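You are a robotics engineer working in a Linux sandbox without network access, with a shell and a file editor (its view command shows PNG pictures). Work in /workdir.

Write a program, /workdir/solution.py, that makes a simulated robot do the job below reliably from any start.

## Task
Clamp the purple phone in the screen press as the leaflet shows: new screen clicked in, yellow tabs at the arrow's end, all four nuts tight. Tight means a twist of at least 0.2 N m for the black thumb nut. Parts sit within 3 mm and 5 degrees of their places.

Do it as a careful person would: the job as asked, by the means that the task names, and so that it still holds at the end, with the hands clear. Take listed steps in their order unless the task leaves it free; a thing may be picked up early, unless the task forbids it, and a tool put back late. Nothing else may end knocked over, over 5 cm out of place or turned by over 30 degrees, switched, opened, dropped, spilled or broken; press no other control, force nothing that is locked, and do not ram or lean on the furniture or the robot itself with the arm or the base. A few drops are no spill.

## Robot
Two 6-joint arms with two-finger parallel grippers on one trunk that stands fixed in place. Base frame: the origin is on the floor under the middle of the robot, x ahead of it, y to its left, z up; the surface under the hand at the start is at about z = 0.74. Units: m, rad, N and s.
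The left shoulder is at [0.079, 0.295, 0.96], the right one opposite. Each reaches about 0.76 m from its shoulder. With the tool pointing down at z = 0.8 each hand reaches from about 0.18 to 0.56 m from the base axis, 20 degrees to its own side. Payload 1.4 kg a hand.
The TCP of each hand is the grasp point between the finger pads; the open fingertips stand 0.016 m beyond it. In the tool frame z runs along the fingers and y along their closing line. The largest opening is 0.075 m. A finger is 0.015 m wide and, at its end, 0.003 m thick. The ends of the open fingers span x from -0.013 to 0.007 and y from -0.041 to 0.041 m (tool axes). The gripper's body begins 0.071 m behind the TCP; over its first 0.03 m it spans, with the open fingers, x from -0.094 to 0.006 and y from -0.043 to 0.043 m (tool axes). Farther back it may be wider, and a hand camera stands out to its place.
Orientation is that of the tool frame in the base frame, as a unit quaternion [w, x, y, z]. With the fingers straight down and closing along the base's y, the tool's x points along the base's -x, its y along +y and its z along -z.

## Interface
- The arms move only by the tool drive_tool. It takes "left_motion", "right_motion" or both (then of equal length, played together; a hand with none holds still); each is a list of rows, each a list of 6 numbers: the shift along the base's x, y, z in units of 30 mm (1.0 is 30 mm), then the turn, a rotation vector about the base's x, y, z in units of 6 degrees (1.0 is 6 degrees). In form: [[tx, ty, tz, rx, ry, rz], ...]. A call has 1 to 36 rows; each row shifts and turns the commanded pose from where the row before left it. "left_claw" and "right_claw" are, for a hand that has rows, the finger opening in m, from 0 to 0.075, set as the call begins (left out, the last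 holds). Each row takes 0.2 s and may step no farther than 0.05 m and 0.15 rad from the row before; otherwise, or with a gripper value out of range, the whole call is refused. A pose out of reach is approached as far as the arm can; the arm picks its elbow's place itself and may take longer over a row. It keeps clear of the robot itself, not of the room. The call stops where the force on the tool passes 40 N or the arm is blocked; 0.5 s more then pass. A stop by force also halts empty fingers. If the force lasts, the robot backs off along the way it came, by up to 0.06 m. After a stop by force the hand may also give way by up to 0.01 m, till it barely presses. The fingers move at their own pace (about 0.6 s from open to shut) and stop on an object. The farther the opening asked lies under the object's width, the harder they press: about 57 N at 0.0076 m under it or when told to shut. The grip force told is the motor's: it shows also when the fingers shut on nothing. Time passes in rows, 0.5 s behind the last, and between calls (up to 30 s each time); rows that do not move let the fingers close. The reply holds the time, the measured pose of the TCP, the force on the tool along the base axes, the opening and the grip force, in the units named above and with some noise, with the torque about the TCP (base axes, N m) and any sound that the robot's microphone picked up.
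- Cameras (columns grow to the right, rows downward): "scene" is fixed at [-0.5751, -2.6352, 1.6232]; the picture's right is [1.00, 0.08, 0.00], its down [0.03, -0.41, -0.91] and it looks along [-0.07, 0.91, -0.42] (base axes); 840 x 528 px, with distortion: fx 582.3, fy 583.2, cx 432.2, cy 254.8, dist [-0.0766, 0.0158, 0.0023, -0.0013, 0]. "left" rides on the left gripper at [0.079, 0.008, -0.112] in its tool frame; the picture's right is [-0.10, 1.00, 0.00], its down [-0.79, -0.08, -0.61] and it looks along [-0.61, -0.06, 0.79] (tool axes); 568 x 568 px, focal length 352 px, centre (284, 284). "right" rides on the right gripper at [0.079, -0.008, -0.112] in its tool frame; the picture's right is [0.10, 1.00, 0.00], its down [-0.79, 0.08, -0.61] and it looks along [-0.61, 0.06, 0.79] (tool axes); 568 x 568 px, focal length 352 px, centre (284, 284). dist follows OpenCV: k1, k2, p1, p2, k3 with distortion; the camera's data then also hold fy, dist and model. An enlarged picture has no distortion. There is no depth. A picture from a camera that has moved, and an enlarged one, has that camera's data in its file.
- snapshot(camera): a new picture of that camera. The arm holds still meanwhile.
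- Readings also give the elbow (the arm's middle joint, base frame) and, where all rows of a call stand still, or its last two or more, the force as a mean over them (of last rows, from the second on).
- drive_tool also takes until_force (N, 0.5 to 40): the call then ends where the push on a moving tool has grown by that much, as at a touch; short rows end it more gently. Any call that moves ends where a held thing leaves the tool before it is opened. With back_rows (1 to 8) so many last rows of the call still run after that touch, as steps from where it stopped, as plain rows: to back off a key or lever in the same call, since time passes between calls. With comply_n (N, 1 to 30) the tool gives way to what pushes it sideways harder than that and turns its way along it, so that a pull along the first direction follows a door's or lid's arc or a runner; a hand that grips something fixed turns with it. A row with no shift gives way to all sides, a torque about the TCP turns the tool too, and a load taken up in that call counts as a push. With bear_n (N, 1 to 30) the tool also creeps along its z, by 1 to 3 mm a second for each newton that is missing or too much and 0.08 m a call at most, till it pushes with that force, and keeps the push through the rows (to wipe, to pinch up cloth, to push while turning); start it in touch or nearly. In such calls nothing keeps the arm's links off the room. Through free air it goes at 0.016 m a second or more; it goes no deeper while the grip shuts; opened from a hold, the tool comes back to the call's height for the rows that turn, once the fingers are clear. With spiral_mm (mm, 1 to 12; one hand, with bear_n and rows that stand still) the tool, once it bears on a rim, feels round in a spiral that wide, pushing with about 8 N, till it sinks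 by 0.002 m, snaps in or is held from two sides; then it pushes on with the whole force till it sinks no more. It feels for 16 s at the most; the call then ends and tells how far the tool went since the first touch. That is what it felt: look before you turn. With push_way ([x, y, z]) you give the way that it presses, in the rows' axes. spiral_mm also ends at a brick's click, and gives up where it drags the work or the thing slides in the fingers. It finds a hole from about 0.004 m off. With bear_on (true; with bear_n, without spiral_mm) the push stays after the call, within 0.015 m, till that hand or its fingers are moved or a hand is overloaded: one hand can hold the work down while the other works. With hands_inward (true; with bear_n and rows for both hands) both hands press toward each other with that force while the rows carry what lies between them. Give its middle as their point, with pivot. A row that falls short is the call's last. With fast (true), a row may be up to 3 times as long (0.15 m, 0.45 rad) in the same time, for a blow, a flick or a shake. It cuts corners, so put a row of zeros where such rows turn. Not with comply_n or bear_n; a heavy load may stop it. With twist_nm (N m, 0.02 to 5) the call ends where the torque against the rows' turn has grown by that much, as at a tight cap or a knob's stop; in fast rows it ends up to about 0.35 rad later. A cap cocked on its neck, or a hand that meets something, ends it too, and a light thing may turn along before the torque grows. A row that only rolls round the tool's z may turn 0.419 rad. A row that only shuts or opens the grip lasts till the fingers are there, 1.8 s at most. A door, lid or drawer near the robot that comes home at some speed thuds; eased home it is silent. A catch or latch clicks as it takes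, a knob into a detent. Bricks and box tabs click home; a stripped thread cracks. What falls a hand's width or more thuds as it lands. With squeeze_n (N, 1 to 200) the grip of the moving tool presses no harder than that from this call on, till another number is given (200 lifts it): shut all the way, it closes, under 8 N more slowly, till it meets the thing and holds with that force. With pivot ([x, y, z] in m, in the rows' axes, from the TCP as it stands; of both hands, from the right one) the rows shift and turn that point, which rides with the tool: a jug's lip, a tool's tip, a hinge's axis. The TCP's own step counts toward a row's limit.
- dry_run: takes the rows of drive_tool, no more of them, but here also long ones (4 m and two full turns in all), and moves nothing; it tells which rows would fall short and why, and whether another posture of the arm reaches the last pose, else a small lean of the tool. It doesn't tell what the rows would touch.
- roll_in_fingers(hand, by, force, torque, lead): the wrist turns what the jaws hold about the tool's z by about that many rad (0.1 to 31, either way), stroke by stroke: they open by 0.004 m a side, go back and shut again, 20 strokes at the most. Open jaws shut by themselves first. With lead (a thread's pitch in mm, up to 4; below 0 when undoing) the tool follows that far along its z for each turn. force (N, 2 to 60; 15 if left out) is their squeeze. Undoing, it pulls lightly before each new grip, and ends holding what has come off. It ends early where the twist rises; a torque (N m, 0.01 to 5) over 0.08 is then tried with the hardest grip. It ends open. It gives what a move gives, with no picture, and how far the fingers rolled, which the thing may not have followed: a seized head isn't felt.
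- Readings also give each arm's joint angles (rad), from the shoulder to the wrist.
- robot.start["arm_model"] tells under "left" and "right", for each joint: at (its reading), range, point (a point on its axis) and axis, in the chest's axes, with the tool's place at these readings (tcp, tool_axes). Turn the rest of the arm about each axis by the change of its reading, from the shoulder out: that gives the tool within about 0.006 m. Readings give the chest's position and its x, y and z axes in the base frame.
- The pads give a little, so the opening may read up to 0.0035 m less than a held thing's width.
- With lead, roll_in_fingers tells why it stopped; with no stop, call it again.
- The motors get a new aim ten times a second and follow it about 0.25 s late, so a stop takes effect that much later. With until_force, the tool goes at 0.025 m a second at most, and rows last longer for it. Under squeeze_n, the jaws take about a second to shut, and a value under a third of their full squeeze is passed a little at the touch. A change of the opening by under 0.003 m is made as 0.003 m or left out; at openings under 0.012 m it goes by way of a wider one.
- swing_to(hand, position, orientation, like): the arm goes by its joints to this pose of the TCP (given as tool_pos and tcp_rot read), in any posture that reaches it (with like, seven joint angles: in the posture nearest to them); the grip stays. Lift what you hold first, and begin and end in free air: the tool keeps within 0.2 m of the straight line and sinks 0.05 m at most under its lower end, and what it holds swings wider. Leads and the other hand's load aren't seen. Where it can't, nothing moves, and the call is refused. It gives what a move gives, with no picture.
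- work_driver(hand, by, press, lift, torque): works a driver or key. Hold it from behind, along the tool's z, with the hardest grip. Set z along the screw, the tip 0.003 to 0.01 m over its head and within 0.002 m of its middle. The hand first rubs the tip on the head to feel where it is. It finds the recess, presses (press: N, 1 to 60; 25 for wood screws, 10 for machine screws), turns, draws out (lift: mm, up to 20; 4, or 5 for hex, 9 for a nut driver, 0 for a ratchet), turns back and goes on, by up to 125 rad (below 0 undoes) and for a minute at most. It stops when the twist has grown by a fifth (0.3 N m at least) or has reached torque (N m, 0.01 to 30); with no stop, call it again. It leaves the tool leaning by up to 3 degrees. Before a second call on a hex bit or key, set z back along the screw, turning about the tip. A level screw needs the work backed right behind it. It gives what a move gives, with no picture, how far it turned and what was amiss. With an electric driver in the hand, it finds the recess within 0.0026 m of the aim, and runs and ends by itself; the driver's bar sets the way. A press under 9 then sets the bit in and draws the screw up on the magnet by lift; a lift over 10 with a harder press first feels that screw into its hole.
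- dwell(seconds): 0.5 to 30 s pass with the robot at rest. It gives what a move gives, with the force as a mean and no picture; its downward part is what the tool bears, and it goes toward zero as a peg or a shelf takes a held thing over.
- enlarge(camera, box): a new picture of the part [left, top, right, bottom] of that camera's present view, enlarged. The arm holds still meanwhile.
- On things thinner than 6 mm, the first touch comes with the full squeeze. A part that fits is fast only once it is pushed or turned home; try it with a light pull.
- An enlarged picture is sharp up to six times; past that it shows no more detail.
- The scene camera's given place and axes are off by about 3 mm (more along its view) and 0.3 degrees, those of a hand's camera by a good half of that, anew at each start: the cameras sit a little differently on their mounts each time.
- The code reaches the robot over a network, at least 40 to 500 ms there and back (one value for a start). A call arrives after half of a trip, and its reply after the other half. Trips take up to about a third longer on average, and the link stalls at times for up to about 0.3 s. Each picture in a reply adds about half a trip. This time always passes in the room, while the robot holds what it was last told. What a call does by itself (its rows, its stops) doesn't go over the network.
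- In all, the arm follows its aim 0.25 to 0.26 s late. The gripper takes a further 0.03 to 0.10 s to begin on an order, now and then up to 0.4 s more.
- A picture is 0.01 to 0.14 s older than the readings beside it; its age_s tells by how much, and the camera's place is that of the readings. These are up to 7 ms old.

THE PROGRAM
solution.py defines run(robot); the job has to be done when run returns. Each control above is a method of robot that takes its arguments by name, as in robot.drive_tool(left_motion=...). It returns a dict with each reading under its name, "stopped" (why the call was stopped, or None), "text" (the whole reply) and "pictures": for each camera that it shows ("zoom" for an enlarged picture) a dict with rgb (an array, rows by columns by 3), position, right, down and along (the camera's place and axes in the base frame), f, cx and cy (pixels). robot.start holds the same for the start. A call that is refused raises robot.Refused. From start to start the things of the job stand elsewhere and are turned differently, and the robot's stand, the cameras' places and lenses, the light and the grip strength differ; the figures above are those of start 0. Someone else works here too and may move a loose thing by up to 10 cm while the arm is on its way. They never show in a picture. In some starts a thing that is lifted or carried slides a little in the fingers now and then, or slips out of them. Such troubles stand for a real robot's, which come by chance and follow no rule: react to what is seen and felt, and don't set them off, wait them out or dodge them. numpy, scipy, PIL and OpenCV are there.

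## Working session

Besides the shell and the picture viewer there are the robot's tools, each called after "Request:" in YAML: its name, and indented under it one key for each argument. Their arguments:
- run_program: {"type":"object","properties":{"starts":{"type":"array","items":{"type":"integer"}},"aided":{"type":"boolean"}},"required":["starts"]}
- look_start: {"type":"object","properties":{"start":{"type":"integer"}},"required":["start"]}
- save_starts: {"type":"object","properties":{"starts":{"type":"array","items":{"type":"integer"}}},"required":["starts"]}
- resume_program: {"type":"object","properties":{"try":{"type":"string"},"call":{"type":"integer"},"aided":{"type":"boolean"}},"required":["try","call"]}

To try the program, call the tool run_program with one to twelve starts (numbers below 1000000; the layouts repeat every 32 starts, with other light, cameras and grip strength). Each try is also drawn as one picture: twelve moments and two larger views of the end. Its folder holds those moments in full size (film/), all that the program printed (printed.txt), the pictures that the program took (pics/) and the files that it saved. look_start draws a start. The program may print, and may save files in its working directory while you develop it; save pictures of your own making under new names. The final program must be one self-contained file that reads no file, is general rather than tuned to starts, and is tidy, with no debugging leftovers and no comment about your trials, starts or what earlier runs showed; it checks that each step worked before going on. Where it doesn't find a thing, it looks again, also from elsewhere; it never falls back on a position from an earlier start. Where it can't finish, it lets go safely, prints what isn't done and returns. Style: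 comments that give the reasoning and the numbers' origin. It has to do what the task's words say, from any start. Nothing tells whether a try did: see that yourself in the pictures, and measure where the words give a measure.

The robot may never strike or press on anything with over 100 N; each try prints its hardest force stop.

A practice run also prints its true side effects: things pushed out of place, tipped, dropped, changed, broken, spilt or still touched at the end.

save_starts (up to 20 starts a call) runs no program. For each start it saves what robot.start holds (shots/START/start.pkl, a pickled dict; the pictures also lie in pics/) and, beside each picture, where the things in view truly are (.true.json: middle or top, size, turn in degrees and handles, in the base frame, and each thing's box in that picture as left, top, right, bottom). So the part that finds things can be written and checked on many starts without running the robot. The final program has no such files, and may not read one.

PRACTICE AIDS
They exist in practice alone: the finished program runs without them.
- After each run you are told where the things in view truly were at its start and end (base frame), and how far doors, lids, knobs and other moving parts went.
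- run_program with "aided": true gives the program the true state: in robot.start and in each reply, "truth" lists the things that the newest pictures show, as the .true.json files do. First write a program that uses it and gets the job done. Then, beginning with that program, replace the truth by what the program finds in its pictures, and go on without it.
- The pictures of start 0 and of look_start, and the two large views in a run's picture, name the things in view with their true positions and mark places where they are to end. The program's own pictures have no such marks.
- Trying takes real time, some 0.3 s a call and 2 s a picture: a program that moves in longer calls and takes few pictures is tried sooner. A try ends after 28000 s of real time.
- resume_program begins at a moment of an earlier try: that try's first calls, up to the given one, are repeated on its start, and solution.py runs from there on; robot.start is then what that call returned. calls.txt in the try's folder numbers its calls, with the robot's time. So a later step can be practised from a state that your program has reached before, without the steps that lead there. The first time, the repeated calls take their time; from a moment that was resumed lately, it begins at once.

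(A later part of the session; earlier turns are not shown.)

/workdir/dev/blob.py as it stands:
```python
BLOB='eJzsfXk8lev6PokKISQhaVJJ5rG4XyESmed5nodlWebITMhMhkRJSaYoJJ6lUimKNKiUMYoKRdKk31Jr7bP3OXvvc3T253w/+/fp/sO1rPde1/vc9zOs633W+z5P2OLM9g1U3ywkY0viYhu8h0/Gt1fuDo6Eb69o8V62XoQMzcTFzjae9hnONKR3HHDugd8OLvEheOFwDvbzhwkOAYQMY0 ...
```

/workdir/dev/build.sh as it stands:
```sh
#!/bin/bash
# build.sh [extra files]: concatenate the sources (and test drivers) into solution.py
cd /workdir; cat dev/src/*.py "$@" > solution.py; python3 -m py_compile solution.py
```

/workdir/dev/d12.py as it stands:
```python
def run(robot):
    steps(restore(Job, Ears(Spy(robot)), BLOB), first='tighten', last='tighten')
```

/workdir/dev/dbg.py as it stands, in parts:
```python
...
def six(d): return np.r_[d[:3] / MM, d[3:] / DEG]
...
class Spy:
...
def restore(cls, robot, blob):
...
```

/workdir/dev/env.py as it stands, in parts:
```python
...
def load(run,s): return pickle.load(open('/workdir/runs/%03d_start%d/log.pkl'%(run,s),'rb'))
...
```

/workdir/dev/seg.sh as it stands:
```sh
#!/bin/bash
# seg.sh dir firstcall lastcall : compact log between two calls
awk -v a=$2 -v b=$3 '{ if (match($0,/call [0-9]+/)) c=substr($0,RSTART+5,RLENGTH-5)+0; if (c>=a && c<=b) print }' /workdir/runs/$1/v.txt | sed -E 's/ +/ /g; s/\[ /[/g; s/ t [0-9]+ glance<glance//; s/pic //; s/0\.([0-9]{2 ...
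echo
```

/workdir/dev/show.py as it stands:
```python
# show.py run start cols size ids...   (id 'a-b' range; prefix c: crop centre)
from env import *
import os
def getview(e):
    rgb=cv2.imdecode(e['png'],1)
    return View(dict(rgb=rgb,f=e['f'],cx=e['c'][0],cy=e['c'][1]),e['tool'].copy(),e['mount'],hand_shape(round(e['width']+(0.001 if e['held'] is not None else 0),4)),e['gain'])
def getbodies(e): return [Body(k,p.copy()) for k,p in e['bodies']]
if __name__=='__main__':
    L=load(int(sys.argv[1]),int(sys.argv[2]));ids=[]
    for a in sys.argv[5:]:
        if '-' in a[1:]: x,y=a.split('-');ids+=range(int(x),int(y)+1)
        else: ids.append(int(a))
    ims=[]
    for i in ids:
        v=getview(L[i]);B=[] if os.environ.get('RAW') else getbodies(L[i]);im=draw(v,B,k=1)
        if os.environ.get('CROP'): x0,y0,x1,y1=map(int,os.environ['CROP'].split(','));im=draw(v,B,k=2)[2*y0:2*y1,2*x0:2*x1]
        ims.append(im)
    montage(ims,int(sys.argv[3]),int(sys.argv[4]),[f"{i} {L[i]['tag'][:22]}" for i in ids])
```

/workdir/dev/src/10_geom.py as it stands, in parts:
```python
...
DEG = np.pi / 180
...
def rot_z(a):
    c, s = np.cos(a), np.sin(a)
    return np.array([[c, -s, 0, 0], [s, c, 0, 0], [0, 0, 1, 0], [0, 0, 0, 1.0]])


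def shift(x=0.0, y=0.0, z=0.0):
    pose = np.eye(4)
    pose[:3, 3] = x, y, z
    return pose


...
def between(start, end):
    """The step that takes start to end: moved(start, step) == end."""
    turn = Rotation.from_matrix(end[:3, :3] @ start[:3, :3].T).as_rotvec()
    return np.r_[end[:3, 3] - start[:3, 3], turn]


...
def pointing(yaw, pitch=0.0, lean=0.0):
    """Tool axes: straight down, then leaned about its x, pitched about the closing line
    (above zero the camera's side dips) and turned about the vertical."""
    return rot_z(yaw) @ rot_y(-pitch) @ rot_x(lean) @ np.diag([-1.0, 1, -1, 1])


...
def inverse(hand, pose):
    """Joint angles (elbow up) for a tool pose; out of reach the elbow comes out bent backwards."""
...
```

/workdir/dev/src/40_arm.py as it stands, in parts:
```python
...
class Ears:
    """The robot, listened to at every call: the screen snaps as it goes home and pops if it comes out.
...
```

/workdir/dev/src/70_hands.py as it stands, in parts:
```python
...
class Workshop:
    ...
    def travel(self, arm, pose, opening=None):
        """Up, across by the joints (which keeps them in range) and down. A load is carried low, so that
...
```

View /workdir/dev/v.png

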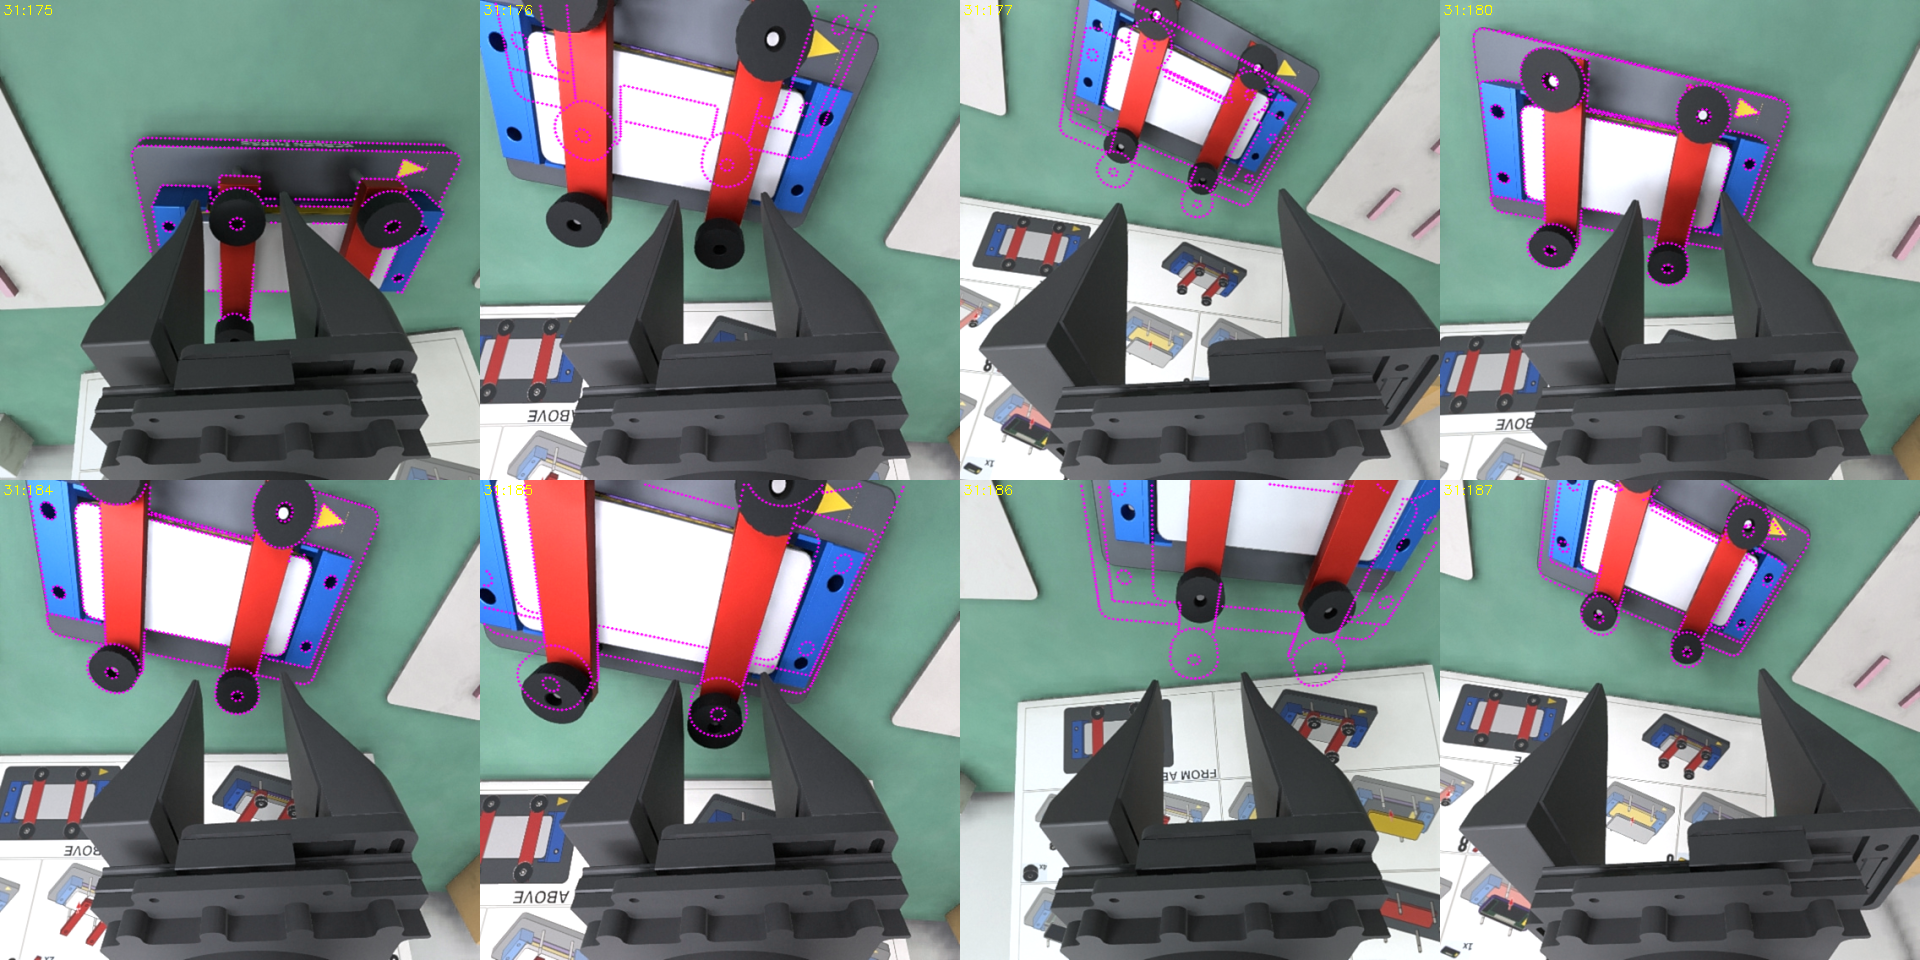

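```bash
cd /workdir/dev; python3 - <<'E'
from show import *
L=load(65,31)
for i in (170,171,172,173,174,175,176,177,178,179,180,181,184,185,186,187):
    e=L[i];r=e['reply'];h=e['hand']
    w,x,y,z=r[h+'_tcp_rot'];P=shift(*r[h+'_tool_pos']);P[:3,:3]=Rotation.from_quat([x,y,z,w]).as_matrix()
    b=[p for k,p in e['bodies'] if k=='base'][0]
    print(i,np.array(r[h+'_joint angles']).round(2),inverse(h,P).round(2),(P[:3,3]*1e3).round(),(between(P,e['tool'])*[1e3,1e3,1e3,57,57,57]).round(1),(b[:3,3]*1e3).round(),r[h+'_force'])
E
sed -n 1,176p src/10_geom.py | sed -n '/arm/,$p' | tail -95; cat dbg.py
```

```text
170 [0.14 0.53 0.   1.79 0.7  1.56 1.6 ] [0.14 0.53 1.79 0.7  1.56 1.6 ] [454. 198. 827.] [-19.5  22.8  -7.2   1.    7.1   7.1] [481. 258. 740.] [0.5, -0.6, 1.4]
171 [0.14 0.53 0.   1.79 0.7  1.56 1.6 ] [0.14 0.53 1.79 0.7  1.56 1.6 ] [453. 199. 826.] [-19.5  23.3  -7.4   1.    7.1   7.2] [481. 257. 740.] [1.0, 0.0, -0.7]
172 [0.02 0.63 0.   1.48 0.92 1.56 0.22] [0.02 0.63 1.48 0.92 1.56 0.22] [460. 279. 857.] [-25.3  15.7  -1.8   0.2   7.2   7.1] [482. 257. 740.] [-5.4, 0.0, -0.7]
173 [0.02 0.67 0.   1.56 0.79 1.56 0.23] [0.02 0.67 1.56 0.79 1.56 0.23] [460. 279. 820.] [-25.7  16.2  -1.4   0.1   7.1   7.2] [482. 257. 740.] [-3.9, 0.7, 1.4]
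174 [0.22 0.65 0.   1.44 0.93 1.56 0.18] [0.22 0.65 1.44 0.93 1.56 0.18] [456. 203. 857.] [-23.4  21.3  -2.5   1.5   7.1   7.1] [482. 257. 740.] [2.5, -0.9, 1.2]
175 [0.22 0.7  0.   1.51 0.82 1.56 0.18] [0.22 0.7  1.51 0.82 1.56 0.18] [456. 201. 821.] [-23.6  22.1  -2.7   1.6   7.    7.1] [482. 256. 740.] [4.1, 0.7, -0.1]
176 [0.04 1.1  0.   0.63 1.24 1.56 0.19] [0.04 1.09 0.63 1.23 1.56 0.19] [565. 270. 858.] [-25.5  19.6  -5.1  -0.    7.3   7.1] [482. 256. 740.] [-11.1, 0.1, -2.1]
177 [0.05 0.82 0.   0.88 1.35 1.54 0.39] [0.05 0.82 0.88 1.35 1.54 0.39] [504. 257. 929.] [-22.9  18.2  -2.5   0.5   7.3   7.1] [482. 256. 740.] [6.6, -0.1, -1.1]
178 [ 0.16  0.63  0.    1.18  1.33  1.6  -0.06] [ 0.16  0.63  1.19  1.32  1.59 -0.05] [440. 246. 931.] [-23.7  18.8   1.3   1.7   6.8   7. ] [482. 256. 740.] [7.3, -1.8, 1.1]
179 [ 0.28  0.55  0.    1.32  1.25  1.65 -0.51] [ 0.28  0.55  1.33  1.25  1.65 -0.51] [430. 230. 931.] [-24.6  22.6   0.4   2.4   6.3   7. ] [482. 256. 740.] [6.0, -1.4, 1.0]
180 [0.04 1.   0.   0.85 1.3  1.57 0.19] [0.04 1.   0.85 1.31 1.57 0.19] [507. 272. 852.] [-24.6  17.8  -1.4   1.    7.2   7. ] [486. 258. 740.] [10.1, -0.7, 0.3]
181 [0.04 0.97 0.   0.77 1.32 1.56 0.2 ] [0.04 0.97 0.77 1.32 1.56 0.2 ] [525. 271. 884.] [-24.6  18.3  -2.    0.5   7.2   7.1] [486. 258. 740.] [1.8, -0.3, -4.7]
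184 [0.04 1.05 0.   0.72 1.28 1.56 0.2 ] [0.04 1.05 0.72 1.29 1.56 0.2 ] [539. 270. 860.] [-25.2  18.7  -4.9   0.5   7.4   7. ] [486. 257. 740.] [-9.1, -0.9, -5.0]
185 [0.04 1.16 0.   0.66 1.22 1.56 0.19] [0.03 1.16 0.66 1.22 1.56 0.19] [555. 272. 819.] [-26.1  19.1  -4.2   0.4   7.4   7.1] [486. 257. 740.] [10.1, -0.9, -1.1]
186 [0.2  0.9  0.   0.98 0.99 1.62 0.24] [0.2  0.9  0.98 0.99 1.62 0.24] [551. 198. 863.] [-23.4  23.8  -7.9   0.6   7.    7. ] [486. 257. 740.] [8.0, -1.9, -0.3]
187 [0.06 0.85 0.   0.79 1.33 1.58 0.41] [0.06 0.85 0.79 1.33 1.58 0.41] [527. 255. 933.] [-23.1  19.2  -4.9   0.2   7.1   7.1] [486. 257. 740.] [-6.1, -0.6, -3.4]
# ---------------------------------------------------------------- the arms' links
# Lengths and ranges are those of robot.start["arm_model"], turned to the upright posture.
# Joints: swivel, shoulder, elbow, wrist pitch, wrist yaw, roll; the right arm mirrors the left.

SIDE = {"left": 1, "right": -1}
UPPER_ARM, FOREARM, ELBOW_OFFSET = 0.264, 0.245, 0.06
WRIST, HAND, CRANK = 0.074, 0.1663, 0.044
STRETCHED = np.arctan2(ELBOW_OFFSET, FOREARM)
JOINT_LOW = np.array([-2.583, -1.536, -np.inf, -1.536, 0.035, -2.059])
JOINT_HIGH = np.array([3.019, 2.059, 3.054, 1.536, 3.107, 2.059])


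def swivel_axis(hand):
    return np.array([0.06, 0.3 * SIDE[hand], 0.96])


def link_frames(hand, q):
    """The frame behind each joint, and last the tool's."""
    side = SIDE[hand]
    steps = [shift(*swivel_axis(hand)) @ rot_z(-side * q[0]),
             shift(0.02) @ rot_y(q[1]),
             shift(z=UPPER_ARM) @ rot_y(q[2]),
             shift(-ELBOW_OFFSET, 0, FOREARM) @ rot_y(q[3]),
             shift(z=WRIST) @ rot_x(-side * (q[4] - np.pi / 2)),
             rot_z(-side * q[5]),
             shift(CRANK, 0, HAND)]
    frames = steps[:1]
    for step in steps[1:]:
        frames.append(frames[-1] @ step)
    return frames


def forward(hand, q):
    return link_frames(hand, q)[-1]


def inverse(hand, pose):
    """Joint angles (elbow up) for a tool pose; out of reach the elbow comes out bent backwards."""
    side = SIDE[hand]
    wrist = apply(pose, [-CRANK, 0, -HAND]) - swivel_axis(hand)
    swivel = np.arctan2(wrist[1], wrist[0])
    m = rot_z(-swivel) @ pose
    pitch = np.arctan2(m[0, 2], m[2, 2]) % (2 * np.pi)
    out = np.hypot(wrist[0], wrist[1]) - 0.02 - WRIST * np.sin(pitch)
    up = wrist[2] - WRIST * np.cos(pitch)
    lower = np.hypot(ELBOW_OFFSET, FOREARM)
    cosine = (out ** 2 + up ** 2 - UPPER_ARM ** 2 - lower ** 2) / (2 * UPPER_ARM * lower)
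    bend = np.arccos(max(cosine, -1)) if cosine <= 1 else -np.sqrt(2 * (cosine - 1))
    shoulder = np.arctan2(out, up) - np.arctan2(lower * np.sin(bend), UPPER_ARM + lower * np.cos(bend))
    return np.array([-side * swivel, shoulder, bend + STRETCHED, pitch - shoulder - bend - STRETCHED,
                     np.pi / 2 + side * np.arcsin(np.clip(m[1, 2], -1, 1)), -side * np.arctan2(m[1, 0], m[1, 1])])


def room(q):
    """Room to the nearest joint limit in rad. Within 0.28 rad of full stretch the arm can't be placed
    finely, and the room there is counted in length: 0.1 stands for 15 mm of reach."""
    bend = q[2] - STRETCHED
    return min(np.min(q - JOINT_LOW), np.min(JOINT_HIGH - q), 0.43 * (bend * abs(bend) - 0.28 ** 2))


# The shelf that carries the arms and their two pedestals, as boxes (mm), and balls that enclose the hand,
# its camera and the line of sight to the fingertips (x, z in the tool frame, radius); fitted to dry runs.
STAND = np.array([[[-100, -435, 830], [170, 435, 860]], [[0, 257, 860], [140, 343, 952]],
                  [[0, -343, 860], [140, -257, 952]]]) * MM
HAND_BALLS = np.array([[0, 10, 23], [-33, -73, 65], [-32, -153, 65], [78, -120, 14], [50, -70, 14]]) * MM


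def stand_gap(pose):
    """How far the hand is from where the robot would refuse to go, with 12 mm to spare."""
    centres = (HAND_BALLS[:, :2] @ pose[:3, ::2].T + pose[:3, 3])[:, None]
    beyond = np.maximum(np.maximum(STAND[:, 0] - centres, centres - STAND[:, 1]), 0)
    return (np.linalg.norm(beyond, axis=2) - HAND_BALLS[:, 2:]).min() - 0.012


def gravity_torques(hand, q):
    """Rough load (N m) on shoulder, elbow and wrist pitch; the links bend in step with it."""
    frames = link_frames(hand, q)
    masses = [(1, [0, 0, 0.13], 1.5), (2, [-0.05, 0, 0.12], 1.0), (3, [0, 0, 0.05], 0.45), (5, [0, 0, 0.07], 1.1)]
    outward = frames[0][:3, 0]
    return np.array([sum(9.8 * mass * outward @ (apply(frames[link], centre) - frames[joint][:3, 3])
                         for link, centre, mass in masses if link >= joint) for joint in (1, 2, 3)])


# ---- development hooks
import pickle, time, traceback
np.set_printoptions(precision=1, suppress=True, linewidth=200)
LOG = []
VERBOSE = []
def say(*a):
    VERBOSE.append(' '.join(str(x) for x in a))
def six(d): return np.r_[d[:3] / MM, d[3:] / DEG]
_look = Arm.look
def look(self, at=None, radius=None):
    v = _look(self, at, radius)
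    import sys
    f = sys._getframe(1)
    LOG.append(dict(tag=f.f_code.co_name + '<' + f.f_back.f_code.co_name, hand=self.hand, t=self.reply['time_s'], call=NCALL[0],
                    reply={k: x for k, x in self.reply.items() if k not in ('pictures', 'arm_model', 'truth')},
                    png=cv2.imencode('.jpg', np.rint(v.rgb / np.float32(self.gain)).astype(np.uint8), [1, 97, cv2.IMWRITE_JPEG_SAMPLING_FACTOR, 0x111111])[1], gain=self.gain.copy(), f=v.f, c=v.centre + .5, tool=v.tool.copy(), mount=self.mount.copy(),
                    width=self.width, held=self.held and self.world.bodies.index(self.held), bodies=[(b.kind, b.pose.copy()) for b in self.world.bodies]))
    say(f'  [pic {len(LOG) - 1} call {NCALL[0]} t {self.reply["time_s"]:.0f} {LOG[-1]["tag"]}]')
    return v
Arm.look = look
NCALL = [0]; TRUTH = []; YAW0 = {}
class Spy:
    def __init__(s, r): s.r = r; s.start = r.start; s.Refused = r.Refused
    def __getattr__(s, n):
        def f(**k):
            NCALL[0] += 1
            out = getattr(s.r, n)(**k)
            if out.get('stopped') or 'short by' in out['text'] or out.get('sound') or 'heard' in out['text']:
                say('  call', NCALL[0], n, 'stopped', (out.get('stopped') or '')[:90], [l for l in out['text'].split('\n') if 'short' in l or 'sound' in l or 'heard' in l])
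            if out.get('truth') and 'pictures' in out: TRUTH[:] = out['truth']
            return out
        return f
_drive = Arm.drive
def finish():
    pickle.dump(LOG, open('log.pkl', 'wb'))
    open('v.txt', 'w').write('\n'.join(VERBOSE) + '\n')
_glance = Workshop.glance
def glance(self, arm, *a, **k):
    t = arm.tool; h = arm.in_hand
    found = _glance(self, arm, *a, **k)
    LOG[-1].update(tool=arm.tool, bodies=[(b.kind, b.pose.copy()) for b in self.world.bodies])
    say('   tool', six(between(t, arm.tool)), ' '.join(f'{b.kind}:{b.support:.2f}' for b in found),
        *(('held', f'{arm.held.support:.2f}', six(between(h, arm.in_hand))) if arm.held else ()))
    return found
Workshop.glance = glance
def trace(cls, name, after=None):
    orig = getattr(cls, name)
    def f(self, *a, **k):
        r = orig(self, *a, **k)
        if after: after(self, r, *a, **k)
        return r
    setattr(cls, name, f)
def force(a): return np.array(a.reply[a.hand + '_force'])
trace(Arm, 'settle', lambda s, r, pose, *a, **k: say('  settle', s.hand, six(between(pose, s.tool)), 'F', force(s)))
trace(Arm, 'grip', lambda s, r, o, *a, **k: say('  grip', s.hand, o, '->', s.width, s.reply[s.hand + '_finger_force'], 'F', force(s)))
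trace(Workshop, 'sight_nut', lambda s, r, arm, n: say('  nut', r, n.pose[:3, 3] / MM, round(tilt_of(n.pose) / DEG), round(n.support, 2)))
_misfit = misfit
def misfit(body, pose):
    r = _misfit(body, pose); say('   misfit', body.kind, np.array(r) / MM, six(between(pose, body.pose))); return r
def describe(g):
    R = g.pose[:3, :3]
    return f'yaw {np.arctan2(-R[0,1],R[1,1])/DEG:.0f} pitch {np.arctan2(-R[2,0],-R[2,2])/DEG:.0f} lean {np.arcsin(R[2,1])/DEG:.0f} tip {apply(g.pose,[0,0,.016])/MM}'
def save(w, name):
    rb = w.robot; w.robot = None
    for a in w.arms.values(): a.robot = None; a.reply = {k: v for k, v in a.reply.items() if k != 'pictures'}
    st = dict(arms={h: {k: v for k, v in a.__dict__.items() if k not in ('world', 'held')} for h, a in w.arms.items()},
              held={h: a.held and w.world.bodies.index(a.held) for h, a in w.arms.items()},
              bodies=[(b.kind, b.pose, w.world.slots[b]) for b in w.world.bodies], on=[bool(b.on) for b in w.world.bodies], slots={h: w.world.slots[a] for h, a in w.arms.items()},
              cov=w.world.covariance, bare=w.free.bare, parked=w.parked, edge=w.edge, clicked=rb.clicked, call=NCALL[0],
              pics={h: {k: (np.zeros((568, 1, 1), np.uint8) if k == 'rgb' else v) for k, v in p.items()} for h, p in rb.start['pictures'].items() if h in SIDE})
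    pickle.dump(st, open(name + '.state', 'wb')); w.robot = rb
    for a in w.arms.values(): a.robot = rb
    say('== saved', name, 'at call', NCALL[0])
def restore(cls, robot, blob):
    import base64, zlib
    st = pickle.loads(zlib.decompress(base64.b64decode(blob)))
    w = cls.__new__(cls); w.robot = robot; w.world = World(); w.free = FreeSpace(); w.free.bare = st['bare']
    w.failed = []; w.taken_at = None; robot.clicked = st.get('clicked', True); w.parked = st['parked']; w.edge = st['edge']; w.sightings = {}; w.arms = {}; w.world.covariance = st['cov']; NCALL[0] = st['call']
    robot.start = dict(robot.start); robot.start['pictures'] = st['pics']
    for k, p, s in st['bodies']:
        b = Body(k, p); w.world.bodies.append(b); w.world.slots[b] = s; w.sightings[b] = 1
    for b, on in zip(w.world.bodies, st.get('on', [])):
        if on:
            b.on = w.world.of_kind('base')[0]
            if b.kind == 'screen': b.pieces = INLAID_SCREEN
    for h, d in st['arms'].items():
        a = Arm.__new__(Arm); a.hold_width = 0.0; a.__dict__.update(d); a.robot = robot; a.world = w.world; w.world.slots[a] = st['slots'][h]
        a.held = None if st['held'][h] is None else w.world.bodies[st['held'][h]]; w.arms[h] = a
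    return w

def way_text(w): return 'X' if not w.arm else f'{w.arm.hand} {w.cost:.1f} {describe(w.grasp)}{" skew" if w.grasp.approach is not w.grasp.pose else ""} to {w.target[:3,3]/MM}'
trace(Planner, 'direct', lambda s, r, *a, **k: say('plan', s.kind, way_text(r)))
trace(Arm, 'bear_down', lambda s, r, aims, f, **k: say('bear', f, k, 'z', round(s.tool[2, 3] / MM, 1), 'F', force(s), 't', round(s.reply['time_s'])))
_move = World.move
def move(self, body, change):
    say('caught up', body.kind, six(between(body.pose, change @ body.pose))); _move(self, body, change)
World.move = move
trace(Workshop, 'take', lambda s, r, a, b, g: say('take', b.kind, r))
trace(Workshop, 'put', lambda s, r, *a, **k: say('put', r))
trace(Job, 'sits', lambda s, r, a, b, *k: say('sits', b.kind, r, round(b.support, 2)))

def tq(a): return np.array(a.reply[a.hand+'_ft_torque'])
_turn = Job.turn_nut
Job.height = lambda s, nut: (inv(s.base.pose) @ nut.pose)[2, 3] - 0.0585
def quadrant(s, nut): return QUADRANTS.index(tuple(np.sign((inv(s.base.pose) @ nut.pose)[:2, 3]).astype(int)))
def true_yaw(i):
    for t in TRUTH:
        if 'press base' in t['name']: YAW0['base'] = flat(*t['centre'], t['yaw'] * DEG)
    if 'base' in YAW0:
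        p = apply(YAW0['base'], [QUADRANTS[i][0] * .036, QUADRANTS[i][1] * .046, 0])
        for t in TRUTH:
            if 'nut' in t['name'] and norm(np.array(t['centre'][:2]) - p[:2]) < 0.01: return t['yaw'] * DEG
def turn_nut(s, k, nut, sq, tw, *a):
    i = quadrant(s, nut); err = ''
    if i not in YAW0 and true_yaw(i) is not None: YAW0[i] = true_yaw(i) + s.turns[nut]
    r = _turn(s, k, nut, sq, tw, *a)
    if i in YAW0 and true_yaw(i) is not None: err = round(wrap(YAW0[i] - true_yaw(i) - s.turns[nut]) / DEG)
    say('turn', i, f'h {s.height(nut)/MM:.2f} sup {nut.support:.2f} tw {tw} got {r[0]/DEG:.0f} {r[1]} Tz {tq(k.arm)[2]} count {s.turns[nut]/DEG:.0f} err {err} F', force(k.arm))
    return r
Job.turn_nut = turn_nut
trace(Job, 'stroke_for', lambda s, k, n: say('stroke', n.pose[:3,3]/MM, k.arm.hand, describe(k.grasp), round((k.first-k.last)/DEG)))
trace(Job, 'press_on', lambda s, r, b: say('click', r))
trace(Job, 'swivel', lambda s, r, b: say('swivel', b.kind, b.pose[:3,3]/MM, yaw_of(b.pose)/DEG))
trace(Job, 'find_again', lambda s, r, b: say('found', b.kind, [(x.pose[:3,3]/MM, round(tilt_of(x.pose)/DEG)) for x in s.loose(b.kind)]))
trace(Job, 'search', lambda s, r, *a, **k: say('searched'))
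trace(Job, 'map_things', lambda s, r, *a, **k: say('mapped, missing', s.missing()))
trace(Job, 'seat_cost', lambda s, r, p: say('seat cost', p[:2,3]/MM, round(yaw_of(p)/DEG), round(r,1)))
def _init(self, *a):
    Exception.__init__(self, *a); say('trouble', NCALL[0], *a)
Trouble.__init__ = _init
STEPS = ['survey', 'base', 'stop', 'phone', 'screen', 'click', 'pad', 'plate', 'bar', 'nut', 'tighten']
def steps(w, first='survey', last='tighten'):
    t0 = time.time(); name = None
    try:
        for name in STEPS[STEPS.index(first):STEPS.index(last) + 1]:
            {'survey': w.survey, 'base': w.place_base, 'click': w.click_in, 'tighten': w.tighten}.get(name, lambda: w.install(name))()
            save(w, name)
        say('== DONE', NCALL[0], round(time.time() - t0))
    except Exception:
        say('== FAILED in', name, NCALL[0], traceback.format_exc()[-900:])
    try: w.withdraw()
    except Exception: say('== withdraw failed', traceback.format_exc()[-600:])
    finish()
```

```bash
cd /workdir; cat > solution.py <<'E'
def run(robot):
    def p(r): print(round(r['time_s'],2), r['left_tool_pos'], r['left_joint angles'], r['left_force'])
    p(robot.start)
    for k in range(14): p(robot.snapshot(camera='left'))
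    for k in range(8): p(robot.dwell(seconds=0.6))
    print(robot.start['text'])
E
cat dev/from.sh dev/resume.sh dev/d11.py
```

```text
#!/bin/bash
# from.sh try statename first last: build a resume driver
cd /workdir; echo "def run(robot):
    steps(restore(Job, Ears(Spy(robot)), BLOB), first='$3', last='$4')" > dev/d12.py
dev/resume.sh runs/$1/$2.state dev/d12.py
#!/bin/bash
# resume.sh statefile driver
cd /workdir
python3 - "$1" <<'PY'
import sys,zlib,base64,pickle
raw=open(sys.argv[1],'rb').read()
open('/workdir/dev/blob.py','w').write('BLOB=%r\n'%base64.b64encode(zlib.compress(raw)).decode())
print('call',pickle.loads(raw)['call'])
PY
dev/build.sh dev/dbg.py dev/blob.py $2
def run(robot):
    steps(Job(Ears(Spy(robot))))
```

Request:
resume_program:
  try: "065_start31"
  call: 773

```text
start 31: the program crashed; ended at 1947 s after 1 calls; force stops 0; side effects: none; picture: runs/066_start31/film.png
truly, at the start (base frame, m): screen press base middle [0.504, 0.241, 0.775], turned -94.0 degrees; purple phone middle [0.367, 0.535, 0.756], turned -94.0 degrees; yellow cushion pad middle [0.547, 0.523, 0.756], turned -94.0 degrees; pressure plate middle [0.543, -0.03, 0.757], turned -90.0 degrees; blue end stop middle [0.288, 0.219, 0.753], turned 2.0 degrees; red clamp bar middle [0.468, -0.03, 0.757], turned -90.0 degrees; blue end stop middle [0.385, 0.165, 0.753], turned 83.0 degrees; red clamp bar middle [0.413, -0.03, 0.757], turned -90.0 degrees; new black screen middle [0.457, 0.529, 0.753], turned -94.0 degrees; black thumb nut middle [0.314, 0.104, 0.748], turned 162.0 degrees; black thumb nut middle [0.267, 0.14, 0.748], turned 76.0 degrees; black thumb nut middle [0.37, -0.008, 0.753], turned 14.0 degrees; black thumb nut middle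 [0.416, -0.212, 0.748], turned -93.0 degrees; clamp rest middle [0.453, -0.03, 0.746], turned -90.0 degrees; phone rest middle [0.457, 0.529, 0.746], turned -94.0 degrees; leaflet middle [0.771, 0.232, 0.873], turned -82.0 degrees
truly, at the end (base frame, m): screen press base middle [0.504, 0.241, 0.775], turned -94.0 degrees; purple phone middle [0.502, 0.242, 0.766], turned -94.0 degrees; yellow cushion pad middle [0.502, 0.243, 0.774], turned 86.0 degrees; pressure plate middle [0.503, 0.242, 0.783], turned 86.0 degrees; blue end stop middle [0.498, 0.173, 0.769], turned -94.0 degrees; red clamp bar middle [0.506, 0.278, 0.793], turned -4.0 degrees; blue end stop middle [0.508, 0.31, 0.769], turned 85.0 degrees; red clamp bar middle [0.5, 0.206, 0.793], turned -5.0 degrees; black thumb nut middle [0.552, 0.274, 0.807], turned 91.0 degrees; black thumb nut middle [0.547, 0.202, 0.807], turned 83.0 degrees; black thumb nut middle [0.46, 0.281, 0.807], turned -80.0 degrees; black thumb nut middle [0.455, 0.209, 0.807], turned -127.0 degrees; leaflet middle [0.771, 0.232, 0.873], turned -82.0 degrees; phone rest middle [0.457, 0.529, 0.746], turned -94.0 degrees; clamp rest middle [0.453, -0.03, 0.746], turned -90.0 degrees; knurled thumb screw middle [0.458, -0.635, 0.783], turned -90.0 degrees
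1946.3 [0.5654, 0.2693, 0.8576] [0.04, 1.1, 0.0, 0.627, 1.239, 1.559, 0.188] [-11.5, 0.9, -1.6]
Traceback (most recent call last):
  File "solution.py", line 4, in run
    for k in range(14): p(robot.snapshot(camera='left'))
                        ~^^^^^^^^^^^^^^^^^^^^^^^^^^^^^^^
  File "solution.py", line 2, in p
    def p(r): print(round(r['time_s'],2), r['left_tool_pos'], r['left_joint angles'], r['left_force'])
                          ~^^^^^^^^^^
KeyError: 'time_s'
```

```bash
cd /workdir; cat > solution.py <<'E'
def run(robot):
    def p(r): print(round(r['time_s'],2), r['left_tool_pos'], r['left_joint angles'], r['left_force'])
    p(robot.start)
    print(robot.start['text'][:300], {k:(v if k!='rgb' else 0) for k,v in robot.start['pictures'].get('left',{}).items()})
    for k in range(10):
        r=robot.snapshot(camera='left'); q=r['pictures']['left']; print(q['position'], q.get('age_s'), list(r) if k==0 else '')
    for k in range(8): p(robot.dwell(seconds=0.6))
E
```

```text
(no output)
```

Request:
resume_program:
  try: "065_start31"
  call: 773

```text
start 31: the program ran to its end; ended at 1960 s after 18 calls; force stops 0; side effects: none; picture: runs/067_start31/film.png
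truly, at the start (base frame, m): screen press base middle [0.504, 0.241, 0.775], turned -94.0 degrees; purple phone middle [0.367, 0.535, 0.756], turned -94.0 degrees; yellow cushion pad middle [0.547, 0.523, 0.756], turned -94.0 degrees; pressure plate middle [0.543, -0.03, 0.757], turned -90.0 degrees; blue end stop middle [0.288, 0.219, 0.753], turned 2.0 degrees; red clamp bar middle [0.468, -0.03, 0.757], turned -90.0 degrees; blue end stop middle [0.385, 0.165, 0.753], turned 83.0 degrees; red clamp bar middle [0.413, -0.03, 0.757], turned -90.0 degrees; new black screen middle [0.457, 0.529, 0.753], turned -94.0 degrees; black thumb nut middle [0.314, 0.104, 0.748], turned 162.0 degrees; black thumb nut middle [0.267, 0.14, 0.748], turned 76.0 degrees; black thumb nut middle [0.37, -0.008, 0.753], turned 14.0 degrees; black thumb nut middle [0.416, -0.212, 0.748], turned -93.0 degrees; clamp rest middle [0.453, -0.03, 0.746], turned -90.0 degrees; phone rest middle [0.457, 0.529, 0.746], turned -94.0 degrees; leaflet middle [0.771, 0.232, 0.873], turned -82.0 degrees
truly, at the end (base frame, m): screen press base middle [0.504, 0.241, 0.775], turned -94.0 degrees; yellow cushion pad middle [0.502, 0.243, 0.774], turned 86.0 degrees; pressure plate middle [0.503, 0.242, 0.783], turned 86.0 degrees; blue end stop middle [0.498, 0.173, 0.769], turned -94.0 degrees; red clamp bar middle [0.506, 0.278, 0.793], turned -4.0 degrees; blue end stop middle [0.508, 0.31, 0.769], turned 85.0 degrees; red clamp bar middle [0.5, 0.206, 0.793], turned -5.0 degrees; black thumb nut middle [0.552, 0.274, 0.807], turned 91.0 degrees; black thumb nut middle [0.547, 0.202, 0.807], turned 83.0 degrees; leaflet middle [0.771, 0.232, 0.873], turned -82.0 degrees; phone rest middle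 [0.457, 0.529, 0.746], turned -94.0 degrees; clamp rest middle [0.453, -0.03, 0.746], turned -90.0 degrees; knurled thumb screw middle [0.458, -0.635, 0.783], turned -90.0 degrees; screw stand middle [0.538, -0.49, 0.746], turned -90.0 degrees; yellow rear shell middle [0.458, -0.69, 0.771], turned -90.0 degrees; rugged cellphone middle [0.458, -0.69, 0.766], turned -90.0 degrees
1946.3 [0.5654, 0.2693, 0.8576] [0.04, 1.1, 0.0, 0.627, 1.239, 1.559, 0.188] [-11.5, 0.9, -1.6]
time_s: 1946.3
left_tool_pos: [0.5654, 0.2693, 0.8576]
left_tcp_rot: [0.088, -0.073, 0.993, -0.016]
left_force: [-11.5, 0.9, -1.6]
left_ft_torque: [-0.02, -0.35, -0.05]
left_grip_width: 0.0393
left_finger_force: 0.0
left_joint angles: [0.04, 1.1, 0.0, 0.627, 1.239, 1.559, 0.188]
left_elbow: [0.3152, {}
[0.4687 0.2678 0.9517] 0.112 ['stopped', 'text', 'taken', 'pictures']
[0.4687 0.2678 0.9517] 0.108 
[0.4688 0.2678 0.9517] 0.105 
[0.4688 0.2678 0.9517] 0.115 
[0.469  0.268  0.9524] 0.112 
[0.4691 0.268  0.9524] 0.122 
[0.4691 0.268  0.9524] 0.106 
[0.4691 0.268  0.9524] 0.126 
[0.4691 0.268  0.9524] 0.123 
[0.4691 0.268  0.9524] 0.1 
1950.8 [0.5684, 0.2694, 0.8567] [0.04, 1.103, 0.0, 0.621, 1.23, 1.559, 0.188] [-10.8, 0.3, -1.9]
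1952.1 [0.5685, 0.2694, 0.8567] [0.04, 1.103, 0.0, 0.62, 1.23, 1.559, 0.188] [-8.7, 0.2, -2.4]
1953.4 [0.5685, 0.2694, 0.8566] [0.04, 1.105, 0.0, 0.62, 1.23, 1.559, 0.188] [-9.5, 0.4, -2.0]
1954.7 [0.5685, 0.2695, 0.8566] [0.04, 1.105, 0.0, 0.62, 1.23, 1.559, 0.188] [-8.3, 0.6, -1.5]
1956.0 [0.5686, 0.2695, 0.8566] [0.04, 1.105, 0.0, 0.62, 1.23, 1.559, 0.188] [-7.5, 0.0, -1.1]
1957.3 [0.5686, 0.2695, 0.8566] [0.04, 1.105, 0.0, 0.62, 1.23, 1.559, 0.188] [-6.4, 0.6, -1.9]
1958.7 [0.5686, 0.2695, 0.8565] [0.04, 1.105, 0.0, 0.62, 1.23, 1.559, 0.188] [-6.5, -0.4, -1.6]
1960.0 [0.5686, 0.2695, 0.8565] [0.04, 1.105, 0.0, 0.62, 1.23, 1.559, 0.188] [-6.0, 0.5, -0.8]
```

```bash
cd /workdir/dev; python3 - <<'E'
import cv2,numpy as np,glob
fs=sorted(glob.glob('../runs/067_start31/pics/*left.png'))[-10:]
print(fs[0],len(fs))
ims=[cv2.resize(cv2.imread(f),(380,380),interpolation=cv2.INTER_AREA) for f in fs]
cv2.imwrite('v.png',np.vstack([np.hstack(ims[i:i+5]) for i in range(0,10,5)]))
E
cat ../runs/067_start31/printed.txt | sed -n 1,25p | cut -c1-200
```

```text
../runs/067_start31/pics/840_left.png 10
1946.3 [0.5654, 0.2693, 0.8576] [0.04, 1.1, 0.0, 0.627, 1.239, 1.559, 0.188] [-11.5, 0.9, -1.6]
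time_s: 1946.3
left_tool_pos: [0.5654, 0.2693, 0.8576]
left_tcp_rot: [0.088, -0.073, 0.993, -0.016]
left_force: [-11.5, 0.9, -1.6]
left_ft_torque: [-0.02, -0.35, -0.05]
left_grip_width: 0.0393
left_finger_force: 0.0
left_joint angles: [0.04, 1.1, 0.0, 0.627, 1.239, 1.559, 0.188]
left_elbow: [0.3152, {}
[0.4687 0.2678 0.9517] 0.112 ['stopped', 'text', 'taken', 'pictures']
[0.4687 0.2678 0.9517] 0.108 
[0.4688 0.2678 0.9517] 0.105 
[0.4688 0.2678 0.9517] 0.115 
[0.469  0.268  0.9524] 0.112 
[0.4691 0.268  0.9524] 0.122 
[0.4691 0.268  0.9524] 0.106 
[0.4691 0.268  0.9524] 0.126 
[0.4691 0.268  0.9524] 0.123 
[0.4691 0.268  0.9524] 0.1 
1950.8 [0.5684, 0.2694, 0.8567] [0.04, 1.103, 0.0, 0.621, 1.23, 1.559, 0.188] [-10.8, 0.3, -1.9]
1952.1 [0.5685, 0.2694, 0.8567] [0.04, 1.103, 0.0, 0.62, 1.23, 1.559, 0.188] [-8.7, 0.2, -2.4]
1953.4 [0.5685, 0.2694, 0.8566] [0.04, 1.105, 0.0, 0.62, 1.23, 1.559, 0.188] [-9.5, 0.4, -2.0]
1954.7 [0.5685, 0.2695, 0.8566] [0.04, 1.105, 0.0, 0.62, 1.23, 1.559, 0.188] [-8.3, 0.6, -1.5]
1956.0 [0.5686, 0.2695, 0.8566] [0.04, 1.105, 0.0, 0.62, 1.23, 1.559, 0.188] [-7.5, 0.0, -1.1]
```

View /workdir/dev/v.png

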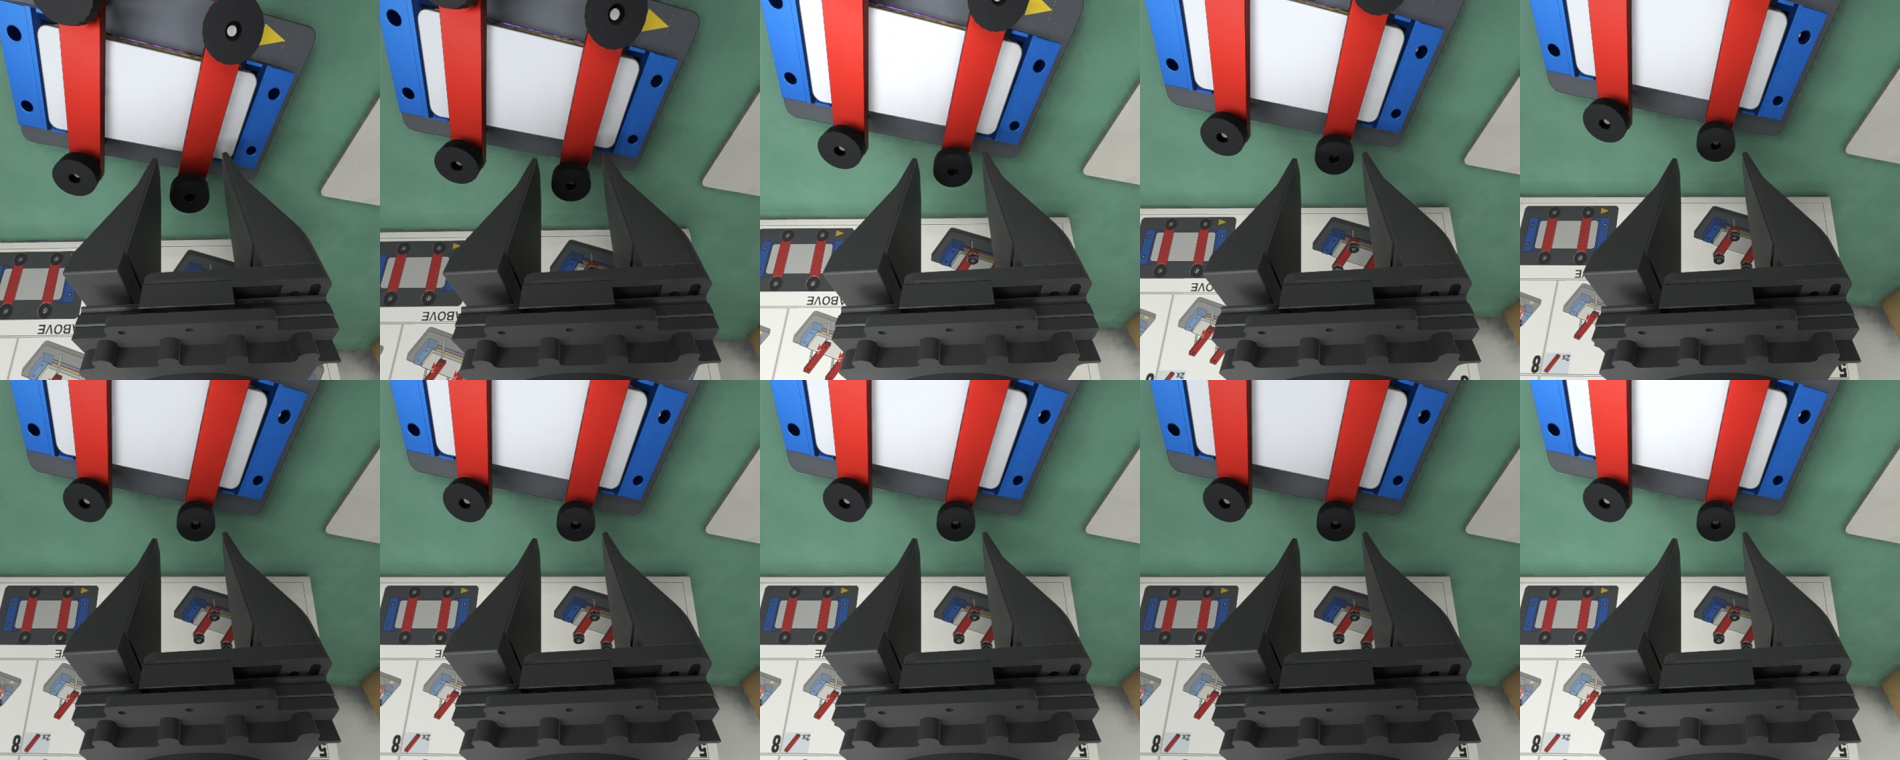

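```bash
cd /workdir; cat > dev/d13.py <<'E'
def run(robot):
    w = restore(Job, Ears(Spy(robot)), BLOB); a = w.arms['left']; a.reply = robot.start; a.aim = a.reading
    def watch(tag, n=7):
        last = None; out = []
        r = a.reply
        for k in range(n):
            p = robot.snapshot(camera='left')['pictures']['left']
            g = np.float32(p['rgb'][:190].mean(-1)); g = np.log(g + 10)
            if last is not None:
                d = cv2.phaseCorrelate(last.copy(), g.copy(), cv2.createHanningWindow(g.shape[::-1], cv2.CV_32F))[0]
                out.append(f"{d[0]:.0f},{d[1]:.0f}/{(p['position'][0]-x0)*1e3:.0f}")
            else: x0 = p['position'][0]
            last = g
        print(tag, six(between(a.aim, a.reading)).round(), np.round(r['left_joint angles'], 2).tolist(), r['left_force'], ' '.join(out))
    watch('first')
    for roll, pitch in ((0, 0), (0, 0), (90, 0), (0, 10), (0, -8)):
        for x, y in ((0.435, 0.29), (0.53 if pitch >= 0 else .49, 0.29)):
            w.travel(a, shift(x, y, 0.86) @ pointing(0, pitch * DEG) @ rot_z(roll * DEG))
            watch(f'{roll} {pitch} {x}')
E
dev/resume.sh runs/065_start31/nut.state dev/d13.py; dev/seg.sh 065_start31 400 420 260;  dev/seg.sh 065_start31 560 575 260; dev/seg.sh 065_start31 745 756 260
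```

```text
call 400
 [123 call 400]; tool [-0.1 0.2 -1.1 0. 0.1 0. ] base:.96 bar:.87 stop:.98 plate:.96 nut:.96; misfit nut [0.1 0.3] [-0. 0. 0.3 -0.2 0. -0. ]; sits nut True .96; == saved nut at call 400; stroke [528.2 290. 803.9] left yaw -0 pitch -0 lean 0 tip [-2. 0. 4.8] 20
[124 call 402]; tool [1.1 -1.6 1. -0.1 -0.3 -0.2] phone:.91 base:.96 stop:.90 bar:1.00 bar:.84 nut:.86 plate:1.00; settle left [-0.8 0. -0.9 -0.1 0.1 -0.1] F [-3. 0.7 -1.5]
[125 call 408]; tool [1.2 -0.1 0.5 0. -0.3 0. ] phone:.69 base:.88 stop:.96 bar:1.00 bar:1.00 nut:.89 plate:1.00; grip left 0.0 -> 0.0251 19.2 F [6.3 1.1 0.9]; bear 3 {} z 823.4 F [6.6 1.2 4.8] t 868; bear 3 {'twist_nm': .25} z 819.8 F [2.3 -4. 14.5] t 874; tu
[126 call 417]; tool [0.9 0.6 0.6 0. -0.2 0. ] phone:.52 base:.87 stop:1.00 bar:.98 bar:1.00 nut:.84 plate:1.00; settle left [-0.6 -0.2 -0.8 -0.2 0.1 -0.2] F [3.8 0.8 0.2]; grip left 0.0 -> 0.0247 20.0 F [7.6 -0.3 1.8]; turn 3 h 3.99 sup .84 tw .25 got 200 Fal

 [148 call 564]; tool [0.4 0.2 -0. -0.1 -0.1 0.1] phone:.63 base:.95 stop:.86 bar:.77 bar:.93 stop:.87 nut:.79 plate:1.00; settle left [-0.2 0.3 0.3 -0.1 0.1 -0. ] F [-4.3 0.9 -0.9]
[149 call 569]; tool [0.3 -0.4 -0.2 0. -0.1 -0. ] phone:.53 base:.91 stop:.93 bar:.82 bar:1.00 stop:.87 nut:.81 plate:1.00; grip left 0.0 -> 0.0251 19.6 F [-8. 2.9 0.5]; bear 3 {} z 823.4 F [5.5 -2. 6.3] t 1356; bear 3 {'twist_nm': .25} z 822.4 F [5.8 -2. 8.5]

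 [172 call 748]; tool [0.1 -0.1 0.2 -0. -0. -0. ] pad:1.00 phone:.89 base:.89 stop:.97 bar:1.00 bar:.89 stop:.88 nut:.79 plate:.77; settle left [-0.8 0.4 -0.8 0.1 0.2 -0.2] F [-3.9 0.7 1.4]
[173 call 755]; tool [0.1 0.3 0.6 -0.1 -0.1 0.1] pad:1.00 phone:.96 base:.93 stop:.94 bar:1.00 bar:.96 stop:1.00 nut:.82 plate:.95; settle left [-0.3 0. -0.8 -0. 0.3 0.1] F [2.8 0.7 0.4]; grip left 0.0 -> 0.0245 51.7 F [4.8 -1.7 0.7]; turn 1 h -.76 sup .82 tw 
```

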